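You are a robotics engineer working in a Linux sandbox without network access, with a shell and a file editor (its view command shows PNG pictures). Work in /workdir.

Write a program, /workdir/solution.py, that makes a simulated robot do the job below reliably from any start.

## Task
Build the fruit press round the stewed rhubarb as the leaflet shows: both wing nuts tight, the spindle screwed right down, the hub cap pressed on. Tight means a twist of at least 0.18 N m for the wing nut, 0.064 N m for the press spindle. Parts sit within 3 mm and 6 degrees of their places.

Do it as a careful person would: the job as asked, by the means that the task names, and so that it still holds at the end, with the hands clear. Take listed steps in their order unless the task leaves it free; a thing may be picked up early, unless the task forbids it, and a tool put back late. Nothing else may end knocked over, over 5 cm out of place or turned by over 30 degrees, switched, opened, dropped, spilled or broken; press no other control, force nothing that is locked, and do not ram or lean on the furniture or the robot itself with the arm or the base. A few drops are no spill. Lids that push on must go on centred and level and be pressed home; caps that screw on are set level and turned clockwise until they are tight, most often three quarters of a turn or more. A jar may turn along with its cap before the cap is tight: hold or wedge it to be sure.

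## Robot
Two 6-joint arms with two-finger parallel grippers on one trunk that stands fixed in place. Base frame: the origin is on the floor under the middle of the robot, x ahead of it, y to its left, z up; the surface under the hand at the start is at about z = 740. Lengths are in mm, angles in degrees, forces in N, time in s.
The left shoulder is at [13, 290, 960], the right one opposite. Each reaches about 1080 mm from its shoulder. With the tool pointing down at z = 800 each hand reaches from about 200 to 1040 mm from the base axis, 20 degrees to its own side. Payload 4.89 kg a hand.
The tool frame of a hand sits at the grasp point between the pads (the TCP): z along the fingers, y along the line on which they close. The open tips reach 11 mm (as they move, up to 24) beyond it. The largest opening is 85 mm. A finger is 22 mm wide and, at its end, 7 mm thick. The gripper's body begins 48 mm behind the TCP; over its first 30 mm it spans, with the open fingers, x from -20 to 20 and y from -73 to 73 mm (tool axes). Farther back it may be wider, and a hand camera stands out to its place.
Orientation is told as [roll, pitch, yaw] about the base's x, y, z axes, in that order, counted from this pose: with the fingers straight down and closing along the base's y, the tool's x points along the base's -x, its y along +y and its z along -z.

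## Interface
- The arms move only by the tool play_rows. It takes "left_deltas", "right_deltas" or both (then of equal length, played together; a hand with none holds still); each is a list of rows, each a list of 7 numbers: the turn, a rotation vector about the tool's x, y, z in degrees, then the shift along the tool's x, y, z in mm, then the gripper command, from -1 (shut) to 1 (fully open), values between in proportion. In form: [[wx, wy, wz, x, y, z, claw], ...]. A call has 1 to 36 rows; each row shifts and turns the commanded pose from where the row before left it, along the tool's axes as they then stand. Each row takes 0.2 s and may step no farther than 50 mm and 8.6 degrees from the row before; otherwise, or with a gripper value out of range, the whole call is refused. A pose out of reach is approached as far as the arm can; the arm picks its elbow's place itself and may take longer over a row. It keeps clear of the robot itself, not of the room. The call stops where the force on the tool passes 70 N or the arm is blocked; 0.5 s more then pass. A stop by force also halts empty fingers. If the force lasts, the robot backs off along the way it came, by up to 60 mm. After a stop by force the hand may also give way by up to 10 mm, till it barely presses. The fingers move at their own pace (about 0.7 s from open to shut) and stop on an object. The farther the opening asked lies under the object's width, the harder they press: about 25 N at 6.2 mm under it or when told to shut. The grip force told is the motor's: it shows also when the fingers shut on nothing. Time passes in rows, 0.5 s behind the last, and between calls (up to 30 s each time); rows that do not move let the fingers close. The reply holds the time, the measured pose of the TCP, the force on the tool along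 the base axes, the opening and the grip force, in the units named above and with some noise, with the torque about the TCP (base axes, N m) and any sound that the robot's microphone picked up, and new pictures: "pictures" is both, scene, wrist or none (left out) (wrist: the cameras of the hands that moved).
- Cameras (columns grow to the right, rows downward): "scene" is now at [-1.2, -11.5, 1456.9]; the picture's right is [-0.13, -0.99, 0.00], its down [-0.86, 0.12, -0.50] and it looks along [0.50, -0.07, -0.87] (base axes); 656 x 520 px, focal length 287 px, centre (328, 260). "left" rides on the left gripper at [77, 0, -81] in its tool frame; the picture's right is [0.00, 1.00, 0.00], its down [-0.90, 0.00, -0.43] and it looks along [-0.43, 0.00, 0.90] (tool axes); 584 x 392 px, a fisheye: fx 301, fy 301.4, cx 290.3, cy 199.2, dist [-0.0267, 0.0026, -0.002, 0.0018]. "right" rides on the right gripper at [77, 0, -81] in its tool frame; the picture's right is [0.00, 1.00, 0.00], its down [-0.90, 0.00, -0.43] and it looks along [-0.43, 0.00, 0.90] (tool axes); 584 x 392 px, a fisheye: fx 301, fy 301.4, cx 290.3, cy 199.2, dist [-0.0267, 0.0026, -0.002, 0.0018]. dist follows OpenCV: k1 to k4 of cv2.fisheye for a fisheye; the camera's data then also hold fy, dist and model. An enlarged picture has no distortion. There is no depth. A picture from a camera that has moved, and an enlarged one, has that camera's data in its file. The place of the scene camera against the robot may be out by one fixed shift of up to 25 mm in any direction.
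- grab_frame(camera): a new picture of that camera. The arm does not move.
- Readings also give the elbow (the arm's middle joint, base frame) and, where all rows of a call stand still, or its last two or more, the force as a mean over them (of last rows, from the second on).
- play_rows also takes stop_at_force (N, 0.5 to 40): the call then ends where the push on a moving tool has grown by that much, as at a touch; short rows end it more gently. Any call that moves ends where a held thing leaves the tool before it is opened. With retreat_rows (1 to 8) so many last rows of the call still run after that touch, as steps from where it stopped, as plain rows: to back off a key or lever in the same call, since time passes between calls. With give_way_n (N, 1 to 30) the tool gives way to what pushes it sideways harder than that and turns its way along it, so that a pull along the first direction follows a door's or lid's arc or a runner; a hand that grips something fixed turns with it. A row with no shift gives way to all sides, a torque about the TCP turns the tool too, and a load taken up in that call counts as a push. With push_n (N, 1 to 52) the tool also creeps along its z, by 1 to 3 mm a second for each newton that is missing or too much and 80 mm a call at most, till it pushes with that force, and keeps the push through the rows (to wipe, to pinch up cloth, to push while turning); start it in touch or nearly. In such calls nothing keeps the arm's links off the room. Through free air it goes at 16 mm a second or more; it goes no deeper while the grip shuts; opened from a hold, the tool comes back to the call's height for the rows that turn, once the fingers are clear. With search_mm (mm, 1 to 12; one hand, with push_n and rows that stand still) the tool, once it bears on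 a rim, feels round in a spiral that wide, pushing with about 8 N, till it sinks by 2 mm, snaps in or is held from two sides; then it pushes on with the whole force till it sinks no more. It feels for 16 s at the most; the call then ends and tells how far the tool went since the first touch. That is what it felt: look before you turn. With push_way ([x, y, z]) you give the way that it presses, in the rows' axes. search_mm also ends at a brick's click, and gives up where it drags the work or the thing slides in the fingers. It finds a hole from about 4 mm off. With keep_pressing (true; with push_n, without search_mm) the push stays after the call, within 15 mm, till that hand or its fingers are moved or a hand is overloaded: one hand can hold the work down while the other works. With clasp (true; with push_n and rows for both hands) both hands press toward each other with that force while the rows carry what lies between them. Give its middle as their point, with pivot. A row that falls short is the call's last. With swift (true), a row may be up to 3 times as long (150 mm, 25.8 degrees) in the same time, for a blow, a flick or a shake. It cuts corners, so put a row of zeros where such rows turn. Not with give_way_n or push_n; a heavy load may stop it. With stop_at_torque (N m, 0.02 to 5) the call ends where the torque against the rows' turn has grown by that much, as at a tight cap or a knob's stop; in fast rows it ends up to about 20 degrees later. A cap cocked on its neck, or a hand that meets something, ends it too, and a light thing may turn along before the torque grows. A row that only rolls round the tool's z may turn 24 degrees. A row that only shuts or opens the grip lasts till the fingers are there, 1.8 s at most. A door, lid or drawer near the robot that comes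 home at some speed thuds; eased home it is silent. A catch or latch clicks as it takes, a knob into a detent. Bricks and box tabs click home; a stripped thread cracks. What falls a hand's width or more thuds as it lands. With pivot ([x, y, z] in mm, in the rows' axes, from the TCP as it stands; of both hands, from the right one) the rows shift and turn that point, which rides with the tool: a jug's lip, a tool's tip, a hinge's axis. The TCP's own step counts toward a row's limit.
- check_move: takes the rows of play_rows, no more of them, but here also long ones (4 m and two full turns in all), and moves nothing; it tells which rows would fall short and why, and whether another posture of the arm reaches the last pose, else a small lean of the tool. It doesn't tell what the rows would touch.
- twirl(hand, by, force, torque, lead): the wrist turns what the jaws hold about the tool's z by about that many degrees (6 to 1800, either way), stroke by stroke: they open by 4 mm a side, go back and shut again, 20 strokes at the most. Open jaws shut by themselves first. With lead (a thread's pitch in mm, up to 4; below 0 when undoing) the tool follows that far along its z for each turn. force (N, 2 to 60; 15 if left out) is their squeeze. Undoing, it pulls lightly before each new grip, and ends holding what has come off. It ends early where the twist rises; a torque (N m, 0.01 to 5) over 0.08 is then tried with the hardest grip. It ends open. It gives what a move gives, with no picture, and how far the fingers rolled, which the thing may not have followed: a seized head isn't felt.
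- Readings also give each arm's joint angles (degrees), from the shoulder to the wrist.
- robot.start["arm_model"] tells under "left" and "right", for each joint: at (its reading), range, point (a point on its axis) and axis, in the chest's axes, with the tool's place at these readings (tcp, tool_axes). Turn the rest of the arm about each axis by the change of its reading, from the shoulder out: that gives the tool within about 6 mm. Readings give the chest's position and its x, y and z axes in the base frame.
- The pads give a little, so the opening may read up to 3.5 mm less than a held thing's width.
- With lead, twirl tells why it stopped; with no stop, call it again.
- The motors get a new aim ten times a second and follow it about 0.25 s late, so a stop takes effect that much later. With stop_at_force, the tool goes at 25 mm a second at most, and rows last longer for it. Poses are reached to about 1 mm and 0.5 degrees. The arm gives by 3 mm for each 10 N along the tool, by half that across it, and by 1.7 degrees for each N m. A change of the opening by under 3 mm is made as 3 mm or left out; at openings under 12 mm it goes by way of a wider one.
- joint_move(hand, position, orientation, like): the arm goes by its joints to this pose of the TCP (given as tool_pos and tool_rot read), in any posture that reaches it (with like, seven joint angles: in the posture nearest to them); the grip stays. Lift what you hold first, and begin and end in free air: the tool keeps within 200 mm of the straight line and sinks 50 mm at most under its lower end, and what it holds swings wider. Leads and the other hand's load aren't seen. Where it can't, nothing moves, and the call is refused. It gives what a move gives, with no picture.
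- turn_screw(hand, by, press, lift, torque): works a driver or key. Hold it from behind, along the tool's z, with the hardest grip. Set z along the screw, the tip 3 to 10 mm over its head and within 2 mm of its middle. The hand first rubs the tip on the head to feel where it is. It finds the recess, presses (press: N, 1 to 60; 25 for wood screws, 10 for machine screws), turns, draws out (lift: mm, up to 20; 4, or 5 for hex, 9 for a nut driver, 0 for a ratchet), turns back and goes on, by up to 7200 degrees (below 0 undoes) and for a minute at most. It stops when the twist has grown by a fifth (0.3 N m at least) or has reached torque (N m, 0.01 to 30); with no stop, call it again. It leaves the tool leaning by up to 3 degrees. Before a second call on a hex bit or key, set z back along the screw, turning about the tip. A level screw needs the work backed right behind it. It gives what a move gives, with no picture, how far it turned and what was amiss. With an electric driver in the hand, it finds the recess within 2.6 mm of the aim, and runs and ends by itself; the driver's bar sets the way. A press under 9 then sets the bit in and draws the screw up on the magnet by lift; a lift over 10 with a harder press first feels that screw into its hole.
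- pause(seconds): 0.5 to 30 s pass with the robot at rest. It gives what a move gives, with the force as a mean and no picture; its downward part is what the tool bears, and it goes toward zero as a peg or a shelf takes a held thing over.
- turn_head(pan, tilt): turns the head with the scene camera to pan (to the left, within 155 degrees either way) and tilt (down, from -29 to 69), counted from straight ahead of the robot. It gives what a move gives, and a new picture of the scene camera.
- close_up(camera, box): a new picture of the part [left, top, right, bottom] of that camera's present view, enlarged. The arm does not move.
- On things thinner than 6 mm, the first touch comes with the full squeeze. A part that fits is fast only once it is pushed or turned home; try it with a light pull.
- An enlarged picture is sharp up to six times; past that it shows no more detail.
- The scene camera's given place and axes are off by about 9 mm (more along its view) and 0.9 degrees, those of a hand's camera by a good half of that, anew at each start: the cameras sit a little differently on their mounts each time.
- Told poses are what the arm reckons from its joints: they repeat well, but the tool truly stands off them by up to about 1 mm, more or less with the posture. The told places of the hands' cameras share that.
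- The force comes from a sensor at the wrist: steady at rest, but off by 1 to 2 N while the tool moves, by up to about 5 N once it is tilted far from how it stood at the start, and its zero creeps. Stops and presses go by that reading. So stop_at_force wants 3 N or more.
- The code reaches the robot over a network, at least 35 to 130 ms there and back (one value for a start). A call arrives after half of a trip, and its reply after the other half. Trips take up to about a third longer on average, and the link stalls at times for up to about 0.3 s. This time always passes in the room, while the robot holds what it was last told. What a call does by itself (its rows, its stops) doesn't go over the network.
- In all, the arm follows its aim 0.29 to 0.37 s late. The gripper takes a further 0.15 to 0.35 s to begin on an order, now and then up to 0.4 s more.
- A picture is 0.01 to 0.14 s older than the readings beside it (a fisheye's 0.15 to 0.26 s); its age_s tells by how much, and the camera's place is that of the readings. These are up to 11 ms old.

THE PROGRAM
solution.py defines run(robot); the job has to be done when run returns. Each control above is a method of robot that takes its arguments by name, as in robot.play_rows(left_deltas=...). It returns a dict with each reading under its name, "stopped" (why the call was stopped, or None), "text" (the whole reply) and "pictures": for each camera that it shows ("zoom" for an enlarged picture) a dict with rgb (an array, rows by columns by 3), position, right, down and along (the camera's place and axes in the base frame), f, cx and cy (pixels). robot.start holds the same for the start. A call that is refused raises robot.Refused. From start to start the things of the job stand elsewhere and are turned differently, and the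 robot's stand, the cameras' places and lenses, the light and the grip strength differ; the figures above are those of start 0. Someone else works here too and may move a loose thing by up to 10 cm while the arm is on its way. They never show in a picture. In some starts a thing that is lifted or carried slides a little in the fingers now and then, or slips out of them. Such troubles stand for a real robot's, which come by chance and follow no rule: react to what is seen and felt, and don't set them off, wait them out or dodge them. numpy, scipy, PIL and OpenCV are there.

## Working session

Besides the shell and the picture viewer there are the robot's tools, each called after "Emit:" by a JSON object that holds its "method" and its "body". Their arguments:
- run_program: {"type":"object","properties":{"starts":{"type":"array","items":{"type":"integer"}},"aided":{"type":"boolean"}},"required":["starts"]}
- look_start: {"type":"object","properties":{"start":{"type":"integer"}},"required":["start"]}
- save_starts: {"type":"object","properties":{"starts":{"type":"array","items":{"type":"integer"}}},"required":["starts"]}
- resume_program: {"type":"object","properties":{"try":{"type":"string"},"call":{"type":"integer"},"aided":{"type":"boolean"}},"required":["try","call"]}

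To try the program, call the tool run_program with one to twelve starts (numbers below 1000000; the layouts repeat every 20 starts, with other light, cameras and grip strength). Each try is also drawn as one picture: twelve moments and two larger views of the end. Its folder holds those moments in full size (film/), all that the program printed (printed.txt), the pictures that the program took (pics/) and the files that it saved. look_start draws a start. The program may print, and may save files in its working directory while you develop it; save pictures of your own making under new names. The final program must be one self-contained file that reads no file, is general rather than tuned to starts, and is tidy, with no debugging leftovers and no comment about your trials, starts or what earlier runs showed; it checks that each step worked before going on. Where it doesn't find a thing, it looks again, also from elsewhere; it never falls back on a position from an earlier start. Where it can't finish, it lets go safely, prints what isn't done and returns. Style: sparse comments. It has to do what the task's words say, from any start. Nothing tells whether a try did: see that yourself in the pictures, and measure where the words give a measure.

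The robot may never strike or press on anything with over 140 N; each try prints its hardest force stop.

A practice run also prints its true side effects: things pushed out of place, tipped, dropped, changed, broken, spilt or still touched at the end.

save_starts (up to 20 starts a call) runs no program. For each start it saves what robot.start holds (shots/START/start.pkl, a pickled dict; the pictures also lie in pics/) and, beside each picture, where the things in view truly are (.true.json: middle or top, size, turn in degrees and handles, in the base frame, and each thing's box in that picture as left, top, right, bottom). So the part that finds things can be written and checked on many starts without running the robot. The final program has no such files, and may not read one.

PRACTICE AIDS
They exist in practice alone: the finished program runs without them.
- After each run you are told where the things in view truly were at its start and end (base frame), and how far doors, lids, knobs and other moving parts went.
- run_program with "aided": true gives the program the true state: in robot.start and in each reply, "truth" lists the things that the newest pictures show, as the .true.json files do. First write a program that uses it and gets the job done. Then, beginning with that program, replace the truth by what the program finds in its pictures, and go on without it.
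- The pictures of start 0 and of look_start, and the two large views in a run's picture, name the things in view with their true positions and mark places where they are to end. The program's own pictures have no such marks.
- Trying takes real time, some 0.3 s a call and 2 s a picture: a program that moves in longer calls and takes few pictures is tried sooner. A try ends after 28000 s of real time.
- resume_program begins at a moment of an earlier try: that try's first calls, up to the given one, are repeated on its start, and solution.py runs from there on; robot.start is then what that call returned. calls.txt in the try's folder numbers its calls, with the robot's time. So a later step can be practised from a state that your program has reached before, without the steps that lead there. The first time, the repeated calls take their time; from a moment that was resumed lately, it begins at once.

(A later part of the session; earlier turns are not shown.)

```bash
cd /workdir && cat src/50_arm.py src/55_plan.py
```

```text
# ---------------------------------------------------------------- moving

OPEN_WIDE, SHUT = 85, 0
TRANSIT_GAP = 22


def rows_along(path, opening, step=48.0, turn=8.3):
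    """Rows that lead from the first of the poses through the others."""
    rows = []
    for A, B in zip(path, path[1:]):
        D = inv(A) @ B
        spin, shift = rotvec(D[:3, :3]), D[:3, 3]
        n = int(np.ceil(max(1, np.linalg.norm(shift) / step, np.linalg.norm(spin) / turn)))
        rows += [[*spin / n, *shift @ from_rotvec(spin * i / n) / n, claw(opening)] for i in range(n)]
    return rows


def claw(opening):
    return np.clip(opening / 42.5 - 1, -1, 1)


def by_joints(hand, A, B, step, turn):
    """Poses from A to B on the way that turns all joints evenly."""
    a, b = solve_arm(hand, np.array([A, B]))[0]
    n = 4
    for _ in range(2):
        path = [tool_pose(hand, a + (b - a) * i / n) for i in range(n + 1)]
        longest = np.max([apart(*leg) for leg in zip(path, path[1:])], 0)
        n = int(np.ceil(n * max(longest[0] / step, longest[1] / turn, 1e-3)))
    return [tool_pose(hand, a + (b - a) * i / n) for i in range(1, n + 1)]


def viewpoint(p, distance, yaw, tilt):
    """The tool's pose from which its camera looks at p, that many degrees from straight down."""
    R = rot('z', yaw) @ rot('y', angle_between(GAZE, UP) - tilt) @ DOWN
    return pose(p - R @ (distance * GAZE + LENS), R)


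class Arm:
    def __init__(self, robot, hand, bench):
        self.robot, self.hand, self.bench = robot, hand, bench
        self.read(robot.start)
        self.aim, self.opening = self.tool, OPEN_WIDE
        self.mount = np.eye(4)
        self.camera = View(robot.start['pictures'][hand], self.tool, self.mount)
        self.base = None
        self.held = self.hold = self.width = None

    def read(self, reply):
        turn = Rotation.from_euler('xyz', reply[f'{self.hand}_tool_rot'], degrees=True)
        self.tool = pose(reply[f'{self.hand}_tool_pos'], turn.as_matrix() @ DOWN)
        self.gap = reply[f'{self.hand}_finger_gap']
        self.force = np.array(reply[f'{self.hand}_ft_force'])
        self.twist = -np.array(reply[f'{self.hand}_torque']) @ self.tool[:3, 2]

    def play(self, rows, **options):
        """Plays the rows and tells whether a stop that was asked for ended them."""
        for i in range(0, len(rows), 36):
            deltas = np.array(rows[i:i + 36], float).tolist()
            reply = self.robot.play_rows(**{f'{self.hand}_deltas': deltas}, **options)
            self.read(reply)
            if reply['stopped']:
                if options and 'limit' not in reply['stopped']:
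                    return True
                self.aim = self.tool
                raise Trouble(reply['stopped'])
        return False

    def still(self, count):
        return [[0] * 6 + [claw(self.opening)]] * count

    def drive(self, rows, goal):
        self.play(rows + self.still(2))
        distance, angle = apart(self.tool, goal)
        if distance > 6 or angle > 3:
            self.aim = self.tool
            raise Trouble('the arm fell short')
        self.aim = goal

    def glide(self, goal, step=14.0):
        self.drive(rows_along([self.aim, goal], self.opening, step), goal)

    def trim(self, goal):
        """A short move in free air that also takes out what the last one missed."""
        self.aim = self.tool
        self.glide(goal)

    def touch(self, T, force, step=4.0):
        """Goes straight toward T until it bears on something; tells how far short it ended."""
        way = unit(T[:3, 3] - self.aim[:3, 3])
        stopped = self.play(rows_along([self.aim, T], self.opening, step), stop_at_force=force)
        short = (T[:3, 3] - self.tool[:3, 3]) @ way
        self.aim = shifted(T, -short * way) if stopped else T
        return short

    def grip(self, opening):
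        self.opening = opening
        self.play(self.still(1))

    def rest(self, seconds=0.5):
        self.read(self.robot.pause(seconds=seconds))

    def look(self, p, size):
        """An enlarged picture of a field that wide round the point p."""
        camera = self.camera
        camera.tool = self.tool
        middle, half = camera.project(p), size * camera.scale(p) / 2
        frame = np.r_[np.maximum(middle - half, 0), np.minimum(middle + half, camera.size)]
        if np.any(frame[2:] - frame[:2] < 20):
            raise Trouble('the camera is turned away')
        picture = self.robot.close_up(camera=self.hand, box=frame.tolist())['pictures']['zoom']
        return View(picture, self.tool, self.mount, [(fingers(round(self.gap)), self.tool)])

    def gaps(self, T, opening, things):
        """The gap between the arm and the things at each of the tool's poses."""
        return clearance(*arm_spheres(self.hand, T, opening), things)

    def travel(self, T):
        """How far the joints are from each of the tool's poses."""
        q = solve_arm(self.hand, np.concatenate([self.aim[None], T]))[0]
        return np.abs(q[1:] - q[0]) @ (1, 1, 1, 0.7, 0.7, 0.4)

    def least_gap(self, path, opening):
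        T = np.array(path)
        if not within_reach(self.hand, T, 3).all():
            return -np.inf
        things = self.bench.obstacles(self.held) + self.bench.floor
        gap = self.gaps(T, opening, things).min()
        return min(gap, clearance(spread(T @ self.hold, self.held.shape.cloud), 0, things).min()) if self.held else gap

    def exits(self, T, opening):
        """Poses above or behind T that a straight move reaches without coming nearer to anything."""
        start = self.least_gap([T], opening)
        found = [(T, 0.0, start)]
        for way in [UP] if T[2, 2] < -0.98 else [UP, -T[:3, 2]]:
            for length in range(20, 341, 20):
                far = shifted(T, length * way)
                gap = self.least_gap([shifted(far, -10 * way), far], opening)
                if gap <= min(start - 1.5, 8):
                    break
                if gap > TRANSIT_GAP:
                    found.append((far, length, gap))
        return found

    def routes(self, goal, opening):
        """Clear ways to the goal, the shortest first, as the poses where the sweep begins and ends."""
        pairs = itertools.product(self.exits(self.aim, self.gap), self.exits(goal, opening))
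        pairs = sorted(pairs, key=lambda p: p[0][1] + p[1][1] + 1.5 * apart(p[0][0], p[1][0])[0])
        for (A, _, first), (B, _, last) in pairs:
            distance, angle = apart(A, B)
            needed = min(first - 1.5, last - 1.5, TRANSIT_GAP) if distance + 3 * angle < 90 else TRANSIT_GAP
            if min(first, last) > needed > 0 and all(
                    self.least_gap(by_joints(self.hand, A, B, *steps), width) > needed
                    for steps in ((70, 25), (14, 6)) for width in {self.gap, opening}):
                yield A, B

    def allows(self, path):
        rows = rows_along([self.aim, *path], self.opening, 1e4, 1e4)
        reply = self.robot.check_move(**{f'{self.hand}_deltas': np.array(rows, float).tolist()})
        return 'short' not in reply['text']

    def move(self, goal, opening=None, onward=(), pace=1.0):
        """Goes to the goal round what is known, provided that the onward poses can be reached from there."""
        for A, B in itertools.islice(self.routes(goal, opening or self.gap), 3):
            if self.allows([A, *by_joints(self.hand, A, B, 120, 30), goal, *onward]):
                rows = rows_along([self.aim, A, A], self.opening, 48 * pace)
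                sweep = by_joints(self.hand, A, B, 44 * pace, 7.5 * pace)
                near = goal + (B - goal) * min(1, 45 / max(apart(B, goal)[0], 1))
                waits = max(1, 5 - len(sweep)) if opening not in (None, self.opening) else 1
                self.opening = opening or self.opening
                rows += rows_along([A, *sweep, *[B] * waits, near], self.opening, 48 * pace)
                self.drive(rows + rows_along([near, goal], self.opening, 15), goal)
                return True
        return False

    def visit(self, p, distance, tilts, yaw=None, seen=None):
        """Brings the camera to look at p at one of the tilts, from a side where the thing seen is not hidden."""
        choices = list(itertools.product((0, 40, 90), range(-180, 180, 15), range(len(tilts))))
        T = np.array([viewpoint(p, distance + more, side, tilts[k]) for more, side, k in choices])
        cost = self.travel(T) + [2.5 * more + 80 * k + 3 * abs(0 if yaw is None else wrap(side - yaw))
                                 for more, side, k in choices]
        usable = np.flatnonzero(within_reach(self.hand, T))
        usable = usable[self.gaps(T[usable], OPEN_WIDE, self.bench.obstacles() + self.bench.floor) > TRANSIT_GAP + 2]
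        usable = usable[np.argsort(cost[usable])][:40]
        if seen:
            points = apply(seen.T, seen.shape.corners[::3] + 0.5 * UP)
            for i in usable:
                hidden = [other.shape.hides(apply(inv(other.T), points), apply(inv(other.T) @ T[i], LENS))
                          for other in self.bench.others(seen)]
                cost[i] += 500 * np.any(hidden, 0).mean()
        if not any(self.move(T[i], OPEN_WIDE) for i in usable[np.argsort(cost[usable])][:8]):
            raise Trouble('there is no place to look from')

    def park(self):
        s = SIDE[self.hand]
        home = pose((380, 700 * s, 1100), rot('z', 45 * s) @ DOWN)
        if apart(self.aim, home)[0] > 10 and not self.move(home):
            raise Trouble(f'the {self.hand} arm has no way out')


# ---------------------------------------------------------------- the leaflet's steps, and grips for them

SPARE = 9.5
FIRST_TURN = 295


class Thread:
    """seat: the part's height when right down; torque: what it is tightened to."""

    def __init__(self, pitch, seat, torque, pinch, sweep, stroke):
        self.pitch, self.seat, self.torque = pitch, seat, torque
        self.pinch, self.sweep, self.stroke = pinch, sweep, stroke


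class Step:
    """Where a part is let go, in the base's frame. entry: the height over that at which it meets its guide."""

    def __init__(self, kind, place, entry, push=12.0, thread=None):
        self.kind, self.place, self.entry, self.push, self.thread = kind, place, entry, push, thread

    def miss(self, T, base):
        """How far a part at T stands aside from its place, above it, and turned from it."""
        kind, local = self.kind, inv(base @ self.place) @ T
        off = apply(local, kind.shape.middle) - kind.shape.middle
        turn = abs(wrap(yaw_of(local), kind.period)) if kind.period and not self.thread else 0
        return np.hypot(off[0], off[1]), off[2], np.hypot(tilt_of(local), turn)


NUT_THREAD = Thread(1.25, 173, 0.27, Pinch((0, 0, 8), [90], 16.5, [4]), 52, 180)
SPINDLE_THREAD = Thread(3, 138, 0.11, SPINDLE.pinches[0], 42, 300)
ENDS = (-1, 1)
STEPS = [
    Step(PAN, flat(0, 0, PLATE_TOP), 10),
    Step(BASKET, flat(0, 0, PAN_FLOOR), 22),
    *[Step(BOARD, flat(0, 0, RHUBARB, yaw), 32) for yaw in (0, 180)],
    *[Step(BLOCK, flat(end * BLOCK_OFFSET, 0, 104, 90), 2, 6) for end in ENDS],
    Step(PAD, flat(0, 0, 124), 2, 6),
    *[Step(COLLAR, flat(end * POST, 0, SHOULDER), STUD_TOP - SHOULDER) for end in ENDS],
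    Step(BEAM, flat(0, 0, 150), STUD_TOP - 150, 15),
    *[Step(WASHER, flat(end * POST, 0, 170), STUD_TOP - 170) for end in ENDS],
    *[Step(NUT, flat(end * POST, 0, 180.5), 2, 6, NUT_THREAD) for end in ENDS],
    Step(SPINDLE, flat(0, 0, 156), 15, 6, SPINDLE_THREAD),
    Step(WHEEL, flat(0, 0, 202), 33),
    Step(CAP, flat(0, 0, 224), 11, 20),
]


class Grasp:
    def __init__(self, pinch, facing, lean=0, depth=None):
        self.pinch, self.facing, self.lean = pinch, facing, lean
        self.depth = pinch.depths[0] if depth is None else depth
        self.cost = pinch.cost + lean ** 2 / 12 + 15 * (pinch.depths[0] - self.depth)

    def at(self, T):
        """The tool's pose on a part at T. On a part that lies, the pads close level."""
        across, down = T[:3, :2] @ arc(1, self.facing)[0], -T[:3, 2]
        if tilt_of(T) > 25:
            across, down = unit(across * [1, 1, 0]), -UP
        R = np.c_[np.cross(across, down), across, down] @ rot('y', self.lean)
        return backed(pose(apply(T, self.pinch.middle), R), reach_of_tips(self.pinch.width) - self.depth)


class Place:
    """Poses, equally good, in which a part may be let go."""

    def __init__(self, poses, entry, push, step=None):
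        self.poses, self.entry, self.push, self.step = np.array(poses), entry, push, step


def working_cost(arm, T, width, rise, things):
    """What speaks against gripping or letting go at each of the tool's poses; inf where it can't be done."""
    stages = [(T, width), (T, width + SPARE), (backed(T, 18), width + SPARE), (backed(T, 40), width + SPARE),
              (shifted(T, rise / 2 * UP), width), (shifted(T, rise * UP), width)]
    fine = np.all([within_reach(arm.hand, stage) for stage, _ in stages[1:]], 0)
    gaps = np.full(len(T), 50.0)
    for stage, opening in stages:
        gaps[fine] = np.minimum(gaps[fine], arm.gaps(stage[fine], opening, things))
        fine[fine] = (gaps[fine] > 1.5) & (arm.gaps(stage[fine], opening, arm.bench.floor) > -0.6)
    tilt = np.degrees(np.arccos(np.clip(-T[:, 2, 2], -1, 1)))
    return np.where(fine, 5 * (10 - gaps).clip(0) + tilt ** 2 / 24 + 0.15 * arm.travel(T), np.inf)


def grasps(arm, thing):
    """The grasps that the arm has room for: (cost, grasp)."""
    found = []
    for pinch in thing.kind.pinches:
        facings = [a + back for a in pinch.headings for back in (0, 180)]
        slope = np.abs(arc(1, facings) @ thing.T[2, :2])
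        if tilt_of(thing.T) > 25:
            facings = [a for a, s in zip(facings, slope) if s < min(slope.min() + 0.01, 0.8)]
        options = [Grasp(pinch, facing, lean, depth) for facing in facings for depth in pinch.depths
                   for lean in {*pinch.leans, *np.negative(pinch.leans)}]
        if options:
            T = np.array([grasp.at(thing.T) for grasp in options])
            cost = working_cost(arm, T, pinch.width, 30, arm.bench.obstacles(thing))
            for i in np.flatnonzero(np.isfinite(cost)):
                if arm.gaps(np.array([T[i], backed(T[i], 15)]), pinch.width + SPARE, [thing]).min() > 0.5:
                    found.append((cost[i] + options[i].cost, options[i]))
    return found


def own_places(arm, thing, step, hold):
    T = arm.base @ step.place
    if not step.thread:
        return [Place(step.kind.likenesses(T), step.entry, step.push, step)]
    if hold[2, 2] > -0.99:
        return []
    poses = np.array([T @ spun(a) for a in range(0, 360, 10)])
    fine = np.all([within_reach(arm.hand, poses @ spun(-a) @ inv(hold)) for a in np.linspace(0, FIRST_TURN, 21)], 0)
    return [Place(poses[fine], step.entry, step.push, step)] if fine.any() else []


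def upright_places(arm, thing, step, hold):
    """Ways to stand a part up; one that rights itself may be set down a little aslant."""
    if thing.kind is SPINDLE:
        return [Place(SPINDLE.likenesses(flat(*stand.T[:2, 3], stand.bottom)), 34, 5)
                for stand in arm.bench.all_of(STAND)]
    down = inv(hold)[:3, 2]
    slants = (13, 26) if len(thing.kind.rests) > 1 and abs(down[2]) < 0.7 else ()
    return [free_place(arm.bench, thing, R) for R in [UPRIGHT] + [rot(np.cross(down, -UP), a) for a in slants]]


def plain_places(arm, thing, step, hold):
    return [free_place(arm.bench, thing, thing.T[:3, :3])]


def free_place(bench, thing, R):
    laid = np.array([thing.kind.resting(rot('z', a) @ R, np.zeros(2), 0) for a in range(0, 360, 30)])
    return Place([T for spot in bench.free_spots(thing) for T in shifted(laid, spot)], 2, 4)


RANKS = (own_places, upright_places, plain_places)


def best_place(arm, thing, step, hold, width, ranks):
    """The first place of those ranks that the arm can serve, and the tool's best pose for it."""
    for place in (place for rank in ranks for place in rank(arm, thing, step, hold) if len(place.poses)):
        T = place.poses @ inv(hold)
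        cost = working_cost(arm, shifted(T, 2.5 * UP), width, place.entry + 15, arm.bench.obstacles(thing))
        if np.isfinite(cost.min()):
            return place, T[cost.argmin()]
    return None, None


def plans(arms, thing, step):
    """Grasps that lead on, as (arm, grasp): first those that serve the part's own place, and the first arm's."""
    options = [(cost + 150 * i, arm, grasp, inv(grasp.at(thing.T)) @ thing.T)
               for i, arm in enumerate(arms) for cost, grasp in grasps(arm, thing)]

    def with_slant(option):
        along = option[3][2, 2]
        return option[0] + np.degrees(np.arccos(min(1, abs(along) if thing.kind.reversible else -along))) ** 2 / 24

    for rank in RANKS:
        order = sorted(options, key=with_slant if rank is own_places else lambda option: option[0])
        usable = [option for option in order if rank is plain_places or not option[2].pinch.rough]
        for _, arm, grasp, hold in usable[:80]:
            if best_place(arm, thing, step, hold, grasp.pinch.width, [rank])[0]:
                yield arm, grasp
```

```bash
cd /workdir && cat src/60_job.py
```

```text
# ---------------------------------------------------------------- the job

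ATTEMPTS = 9
LOOSE_SLACK = np.array([3, 3, 3, 4, 4, 4.0])


class Job:
    def __init__(self, robot):
        self.robot, self.bench = robot, Bench()
        self.arms = {hand: Arm(robot, hand, self.bench) for hand in SIDE}
        self.arm = self.arms['left']
        self.surveys = 0
        self.done = 0

    def build(self):
        self.get_bearings()
        self.survey()
        self.assemble()

    def assemble(self):
        while self.done < len(STEPS):
            self.fit_part(STEPS[self.done])
            self.done += 1

    def use(self, hand):
        """That arm, with the other one out of the way."""
        if self.arm.hand != hand:
            self.arm.park()
            self.arm = self.arms[hand]
        return self.arm

    def arm_for(self, p):
        along = apply(inv(self.bench.base.T), p)[0]
        return self.use('left' if along < -130 else 'right' if along > 60 else self.arm.hand)

    # ------------------------------------------------------------ finding things

    def get_bearings(self):
        for arm in self.arms.values():
            arm.park()
        self.furnish(*self.overview())
        for hand in SIDE:
            self.calibrate_camera(self.use(hand))

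    def furnish(self, base, mat, leaflet):
        bench = self.bench
        bench.base, bench.mat = Thing(BASE, base), Thing(MAT, mat)
        bench.base.fitted = True
        bench.things.append(bench.base)
        bench.floor.append(bench.mat)
        behind = [slab((-520, -100), (200, 420), (-9, 60), mat), slab((-1500, 1500), (420, 600), (-9, 1000), mat)]
        bench.room += [Thing(EASEL, leaflet), *behind]
        bench.unseen = [slab((-600, 600), (-220, 260), (-9, 100), mat)]

    def overview(self):
        """The poses of base, mat and leaflet, as the scene camera tells them."""
        for pan, tilt in (None, None), (0, 58), (-20, 52), (20, 52), (0, 42):
            reply = self.robot.turn_head(pan=pan, tilt=tilt) if tilt else self.robot.grab_frame(camera='scene')
            view = View(reply['pictures']['scene'], np.eye(4), np.eye(4))
            share, base = find_base(view)
            if share > 0.45:
                share, mat = find_mat(view, base)
                if share > 0.45:
                    level = (TABLE_HEIGHT + MAT_THICKNESS - base[2, 3]) * UP
                    return [shifted(T, level) for T in (base, mat, find_leaflet(view, mat)[1])]
        raise Trouble('the base of the press is not in sight')

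    def calibrate_camera(self, arm):
        """Learns from looks at the base how the hand's camera sits, and where the base is for this arm."""
        bench, s, views = self.bench, -SIDE[arm.hand], []
        T = bench.base.T
        sights = [((0, 0, 40), 270, 0, 0, 360), ((0, 0, 60), 270, -60, 10, 330), ((0, 0, 60), 270, 75, 20, 330),
                  ((-POST, 0, 150), 190, 30, 35, 150), ((POST, 0, 150), 190, -30, 35, 150)]
        for point, distance, yaw, tilt, size in sights:
            p = apply(T, point)
            arm.visit(p, distance, (tilt, tilt - 15), s * yaw)
            views.append(arm.look(p, size))
            if len(views) == 1:
                T = search(views, BASE.shape, [T @ spun(a) for a in range(-4, 5, 2)], grid(42, 3), 3)[0][1]
                T = fit(views, BASE.shape, T, np.array([20, 20, 2, 0.1, 0.1, 5]), (6, 4, 3, 2))[1]
        sight = [BASE.shape, T, views]
        calibrate(arm.mount, [sight], (8, 8, 6, 6, 4, 4, 3, 2.5, 1.6, 1, 0.7, 0.6))
        if support(views, BASE.shape, sight[1]) < 0.4:
            raise Trouble('the base of the press is not made out')
        arm.base = sight[1]
        change = arm.base @ inv(bench.base.T)
        for thing in [bench.base, bench.mat] + bench.room[1:] + bench.unseen:
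            thing.T = change @ thing.T

    def survey(self):
        """Looks over the whole table and finds all loose things anew, each time from other places."""
        bench, views = self.bench, []
        aside, tilt = [((0, 0), 0), ((90, -50), -15), ((-70, 50), 15), ((160, 0), 0)][self.surveys % 4]
        self.surveys += 1
        stations = [('right', 60), ('right', 350), ('left', -270)]
        for hand, x in sorted(stations, key=lambda station: station[0] != self.arm.hand):
            for y in (-24, 146) if x != 350 else (146, -24):
                arm, p = self.use(hand), apply(bench.mat.T, (x + np.sign(x) * aside[0], y + aside[1], 0))
                arm.visit(p, 320, (tilt, tilt - 15, tilt + 15), 0)
                views.append(arm.look(p, 420))
        bench.take_stock(views)

    def close_looks(self, thing):
        arm, p, reach = self.arm_for(thing.middle), thing.middle, thing.shape.reach
        views = []
        for tilts in (0, -12), (35, -38):
            arm.visit(p, 165 + reach, tilts, seen=thing)
            views.append(arm.look(p, 2 * reach + 45))
        return among(views, self.bench.others(thing))

    def inspect(self, thing):
        """Fits the thing's pose to two close looks, and tells how well they bear it out."""
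        views, kind, p = self.close_looks(thing), thing.kind, thing.middle
        found = [fit(views, kind.shape, thing.T, LOOSE_SLACK)]
        if found[0][0] < 0.6 or len(kind.rests) > 1:
            starts = settle(views, kind, thing.T, 12, 9)
            span = 25 + kind.shape.reach
            starts += self.bench.detect(views, kind, p[:2] - span, p[:2] + span, former=thing)[:4]
            found += [(share - 0.05, T) for share, T in (fit(views, kind.shape, T, LOOSE_SLACK) for _, T in starts)]
        share, T = best_of(found)
        thing.T = kind.flipped(T) if kind.reversible and T[2, 2] < -0.5 else T
        return share

    def locate(self, kind, thing):
        """That thing, or else another loose one of its kind, seen from near."""
        bench = self.bench
        for _ in range(5):
            if thing not in bench.things:
                loose = [other for other in bench.all_of(kind) if not other.fitted]
                thing = min(loose, key=lambda other: np.linalg.norm(other.middle - bench.base.middle), default=None)
            if thing:
                if self.inspect(thing) > 0.35:
                    return thing
                bench.mistakes.append((kind, thing.T[:3, 3]))
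            self.survey()
        raise Trouble(f'the {kind.name} is not in sight')

    # ------------------------------------------------------------ one step of the leaflet

    def fit_part(self, step):
        thing, problem = None, None
        for _ in range(ATTEMPTS):
            try:
                thing = self.locate(step.kind, thing)
                if not self.in_place(thing, step):
                    self.pick(thing, step)
                    self.put(step)
                elif self.finish(thing, step):
                    thing.fitted = True
                    return
            except Trouble as trouble:
                problem = trouble
                self.recover(step)
        raise Trouble(problem or f'the {step.kind.name} does not sit right')

    def in_place(self, thing, step):
        aside, above, turn = step.miss(thing.T, self.arm.base)
        lowest = step.thread.seat - step.place[2, 3] if step.thread else 0
        highest = step.entry if step.kind is CAP else 0
        return aside < 2.2 and lowest - 3 < above < highest + 3 and turn < 4.5

    def finish(self, thing, step):
        if step.thread:
            return self.screw_down(thing, step)
        return self.press_home(thing, step) if step.kind is CAP else True

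    def recover(self, step):
        arm = self.arm
        if arm.held and self.still_holds():
            try:
                self.lift()
                self.put(step, RANKS[1:])
            except Trouble:
                if arm.held:
                    raise
        elif arm.opening == SHUT:
            arm.grip(min(OPEN_WIDE, max(arm.gap, arm.width) + SPARE))

    def pick(self, thing, step):
        arms = sorted(self.arms.values(), key=lambda arm: arm is not self.arm)
        for arm, grasp in itertools.islice(plans(arms, thing, step), 12):
            T, width = grasp.at(thing.T), grasp.pinch.width
            standoff = max(20, apply(inv(T) @ thing.T, thing.shape.corners)[:, 2].min() * -1 + reach_of_tips(width) + 8)
            if self.use(arm.hand).move(backed(T, min(standoff, 45)), width + SPARE, [T, shifted(T, 30 * UP)]):
                break
        else:
            raise Trouble(f'there is no way to grip the {thing.kind.name}')
        self.last_look(thing)
        T = grasp.at(thing.T)
        arm.trim(backed(T, 12))
        arm.aim = arm.tool
        grounded = arm.gaps(T[None], width, self.bench.floor)[0] < 1.2
        short = arm.touch(backed(T, -4 * grounded), 3.5) - 4 * grounded
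        if short > 2.5:
            arm.glide(backed(arm.aim, 25))
            raise Trouble(f'the fingers did not get round the {thing.kind.name}')
        arm.width = width
        for opening in (width + 3, width - 2.5) if thing.kind is NUT else ():
            arm.grip(opening)
        arm.grip(SHUT)
        if not max(width - 4.5, 2) < arm.gap < width + 2.5:
            arm.grip(width + SPARE)
            arm.glide(backed(arm.aim, 25))
            raise Trouble(f'the fingers missed the {thing.kind.name}')
        hold = inv(arm.tool) @ thing.T
        arm.held, arm.hold = thing, shifted(hold, (0, -apply(hold, grasp.pinch.middle)[1], 0))
        self.lift()

    def last_look(self, thing):
        """Checks, with the fingers just over it, that the thing still lies as it did."""
        views = among([self.arm.look(thing.middle, 2 * thing.shape.reach + 45)], self.bench.others(thing))
        share, T = fit(views, thing.shape, thing.T, np.array([1.5, 1.5, 0.3, 0.5, 0.5, 2]), (2, 1.3, 1, 0.7))
        if share < 0.35 or apart(T, thing.T)[0] > 3:
            raise Trouble(f'the {thing.kind.name} has moved')
        thing.T = T

    def lift(self):
        """Raises the held part straight up till it is clear of its neighbours."""
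        arm = self.arm
        heights = np.arange(25, 200, 10)
        T = shifted(np.tile(arm.aim, (len(heights), 1, 1)), heights[:, None] * UP)
        gaps = clearance(spread(T @ arm.hold, arm.held.shape.cloud), 0, self.bench.others(arm.held))
        arm.glide(T[np.argmax(gaps > 12)], 10)

    def still_holds(self):
        arm = self.arm
        if arm.gap < 2:
            arm.held.T, arm.held = arm.tool @ arm.hold, None
        return arm.held is not None

    def check_hold(self):
        """Sees how the part lies in the fingers now."""
        arm = self.arm
        thing, T = arm.held, arm.tool @ arm.hold
        if not self.still_holds():
            raise Trouble(f'the {thing.kind.name} slipped out')
        views = among([arm.look(apply(T, thing.shape.middle), 2 * thing.shape.reach + 45)], self.bench.others(thing))
        axes, pads = arm.tool[:3, :3], apply(arm.tool, (0, 0, reach_of_tips(arm.gap) - 5))
        found = [fit(views, thing.shape, T, np.array([0.8, 0.5, 0.8, 1.5, 3, 1.5]), (1.6, 1.0, 0.7), axes)]
        swung = [turned(T, a, pads, axes[:, 1]) for a in range(-40, 41, 4)]
        for _, T in search(views, thing.shape, swung, np.arange(-6, 20.0)[:, None] * -UP, 0.7)[:2]:
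            share, T = fit(views, thing.shape, T, np.array([1.5, 0.5, 1.5, 1.5, 4, 1.5]), (1.6, 1.0, 0.7), axes)
            found.append((share - 0.1, T))
        arm.hold = inv(arm.tool) @ best_of(found)[1]

    def put(self, step, ranks=RANKS):
        """Takes the held part to the best place that this grip allows, and lets it go there."""
        arm = self.arm
        thing = arm.held
        for _ in range(5):
            self.check_hold()
            place, T = best_place(arm, thing, step, arm.hold, arm.width, ranks)
            if place is None:
                raise Trouble(f'there is no room to set the {thing.kind.name} down')
            over = shifted(T, (place.entry + 16) * UP)
            if np.all(np.array(apart(arm.aim, over)) < (5, 4)):
                break
            if not arm.move(over, onward=[T], pace=0.5 if thing.kind is BASKET else 1.0):
                raise Trouble(f'there is no way to the place of the {thing.kind.name}')
        else:
            raise Trouble(f'the {thing.kind.name} keeps shifting in the fingers')
        self.lower(place, T)
        if place.step and step.thread:
            self.start_thread(step)
        thing.T, arm.held = arm.tool @ arm.hold, None
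        arm.grip(arm.width + SPARE)
        arm.glide(backed(arm.aim, 35))

    def lower(self, place, T):
        arm = self.arm
        for height in (9, 3):
            arm.trim(shifted(T, (place.entry + height) * UP))
        for search_width in (4, 0):
            end = shifted(arm.aim, (T[2, 3] - 6 - arm.aim[2, 3]) * UP)
            short = arm.touch(end, place.push) - 6
            if not self.still_holds():
                raise Trouble('the part slipped out')
            if short < 3.5 or (place.step and place.step.kind is CAP and short < place.entry):
                return
            if search_width and place.entry > 5:
                way = (-UP @ arm.tool[:3, :3]).tolist()
                arm.play(arm.still(2), push_n=10, search_mm=search_width, push_way=way)
                arm.aim = pose(arm.tool[:3, 3], T[:3, :3])
        raise Trouble(f'the {arm.held.kind.name} does not go down')

    # ------------------------------------------------------------ threads and the cap

    def start_thread(self, step):
        """Turns the held part onto its thread, and tries with a light pull that it has caught."""
        arm = self.arm
        axis = apply(arm.aim @ arm.hold, (0, 0, 0))
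        path = [turned(arm.aim, -a, axis) for a in np.linspace(0, FIRST_TURN, 37)]
        cocked = arm.play(rows_along(path, SHUT), push_n=5, stop_at_torque=0.15)
        arm.aim = arm.tool
        top = arm.aim
        arm.glide(shifted(top, 4.5 * UP), 2.5)
        if cocked or arm.force[2] > -5:
            raise Trouble(f'the {step.kind.name} did not catch its thread')
        arm.glide(shifted(top, 1.2 * UP))

    def take_for_turning(self, thing, step):
        """Grips a part on its thread, with the wrist wound back."""
        arm, thread = self.arm, step.thread
        centre = arm.base @ step.place
        upright = flat(*centre[:2, 3], thing.T[2, 3], yaw_of(thing.T))
        T = np.array([Grasp(thread.pinch, 90).at(way) for way in thing.kind.likenesses(upright, 10)])
        fine = np.all([within_reach(arm.hand, T @ spun(a)) for a in np.linspace(0, thread.stroke, 21)], 0)
        if not fine.any():
            fine = np.all([within_reach(arm.hand, T @ spun(a)) for a in (0, 45, 90)], 0)
        T = T[fine][0]
        if apart(arm.aim, T)[0] > 8 or tilt_of(arm.aim) < 178:
            if not arm.move(backed(T, 40), thread.sweep, [T]):
                raise Trouble(f'there is no way to the {thing.kind.name}')
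            arm.trim(backed(T, 25))
            if arm.touch(T, 4) > 2:
                raise Trouble(f'the fingers did not get round the {thing.kind.name}')
        else:
            q = solve_arm(arm.hand, np.array([arm.aim, T]))[0][:, 5]
            self.roll(SIDE[arm.hand] * (q[0] - q[1]), 24)
            arm.trim(T)
        arm.rest()
        zero = arm.twist
        arm.width = thread.pinch.width
        arm.grip(SHUT)
        if abs(arm.gap - arm.width) > 4:
            raise Trouble(f'the fingers missed the {thing.kind.name}')
        return zero

    def roll(self, degrees, step, **options):
        """Rolls the tool clockwise; tells how far it went, and whether a stop ended it."""
        arm = self.arm
        start, before = arm.aim, solve_arm(arm.hand, arm.tool[None])[0][0, 5]
        n = int(np.ceil(abs(degrees) / step))
        stopped = arm.play([[0, 0, degrees / n, 0, 0, 0, claw(arm.opening)]] * n, **options)
        went = SIDE[arm.hand] * (before - solve_arm(arm.hand, arm.tool[None])[0][0, 5])
        arm.aim = start @ spun(went if stopped else degrees)
        if 'push_n' in options:
            arm.aim[2, 3] = arm.tool[2, 3]
        return went, stopped

    def turn(self, thing, thread, degrees, step, **options):
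        went, stopped = self.roll(degrees, step, **options)
        thing.T = shifted(thing.T @ spun(-went), -thread.pitch * went / 360 * UP)
        return stopped

    def turn_left(self):
        """How far the wrist can still roll clockwise."""
        arm = self.arm
        return JOINT_RANGE[5, 1] + SIDE[arm.hand] * solve_arm(arm.hand, arm.aim[None])[0][0, 5]

    def screw_down(self, thing, step):
        arm, thread = self.arm, step.thread
        seat = arm.base[2, 3] + thread.seat
        for _ in range(24):
            zero = self.take_for_turning(thing, step)
            degrees = min(thread.stroke, self.turn_left())
            free = np.clip((thing.T[2, 3] - seat - 1.5) / thread.pitch * 360, 0, degrees)
            felt = False
            for span, pace in (free, 24), (degrees - free, 6):
                if span > 3 and not felt:
                    felt = self.turn(thing, thread, span, pace, push_n=2, stop_at_torque=0.4 * thread.torque + 0.02)
            tight = felt and self.tighten(thing, thread, zero)
            arm.grip(thread.sweep)
            if tight:
                arm.glide(backed(arm.aim, 40))
                return self.inspect(thing) > 0.35 and abs(thing.T[2, 3] - seat) < 3
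        return False

    def tighten(self, thing, thread, zero):
        arm = self.arm
        for _ in range(40):
            arm.rest()
            if arm.twist - zero > thread.torque:
                return True
            if self.turn_left() < 5:
                break
            self.turn(thing, thread, 3, 3)
        return False

    def press_home(self, cap, step):
        arm = self.arm
        top = apply(cap.T, (0, 0, CAP.shape.corners[:, 2].max()))
        T = np.array([backed(pose(top, rot('z', a) @ DOWN), reach_of_tips(0)) for a in range(0, 360, 20)])
        T = T[np.argmin(np.where(within_reach(arm.hand, T), arm.travel(T), np.inf))]
        if not arm.move(backed(T, 25), 1, [T]):
            raise Trouble('there is no way to the hub cap')
        arm.grip(SHUT)
        arm.trim(backed(T, 6))
        arm.touch(backed(T, -4), 5)
        arm.play(arm.still(10), push_n=50)
        arm.aim = arm.tool
        arm.glide(backed(arm.aim, 50))
        return self.inspect(cap) > 0.35 and step.miss(cap.T, arm.base)[1] < 2

    def leave(self):
        """Lets go of what is held, as gently as may be, and clears the hands."""
        arm = self.arm
        if arm.held:
            arm.aim = arm.tool
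            arm.touch(shifted(arm.aim, -300 * UP), 4)
            arm.held = None
            arm.grip(min(OPEN_WIDE, arm.gap + SPARE))
            arm.glide(backed(arm.aim, 35))
        arm.park()


def run(robot):
    job = Job(robot)
    for stage in job.build, job.leave:
        try:
            stage()
        except (Trouble, robot.Refused) as trouble:
            print('Stopped:', trouble)
    if job.done < len(STEPS):
        print('Not fitted:', ', '.join(step.kind.name for step in STEPS[job.done:]))
```

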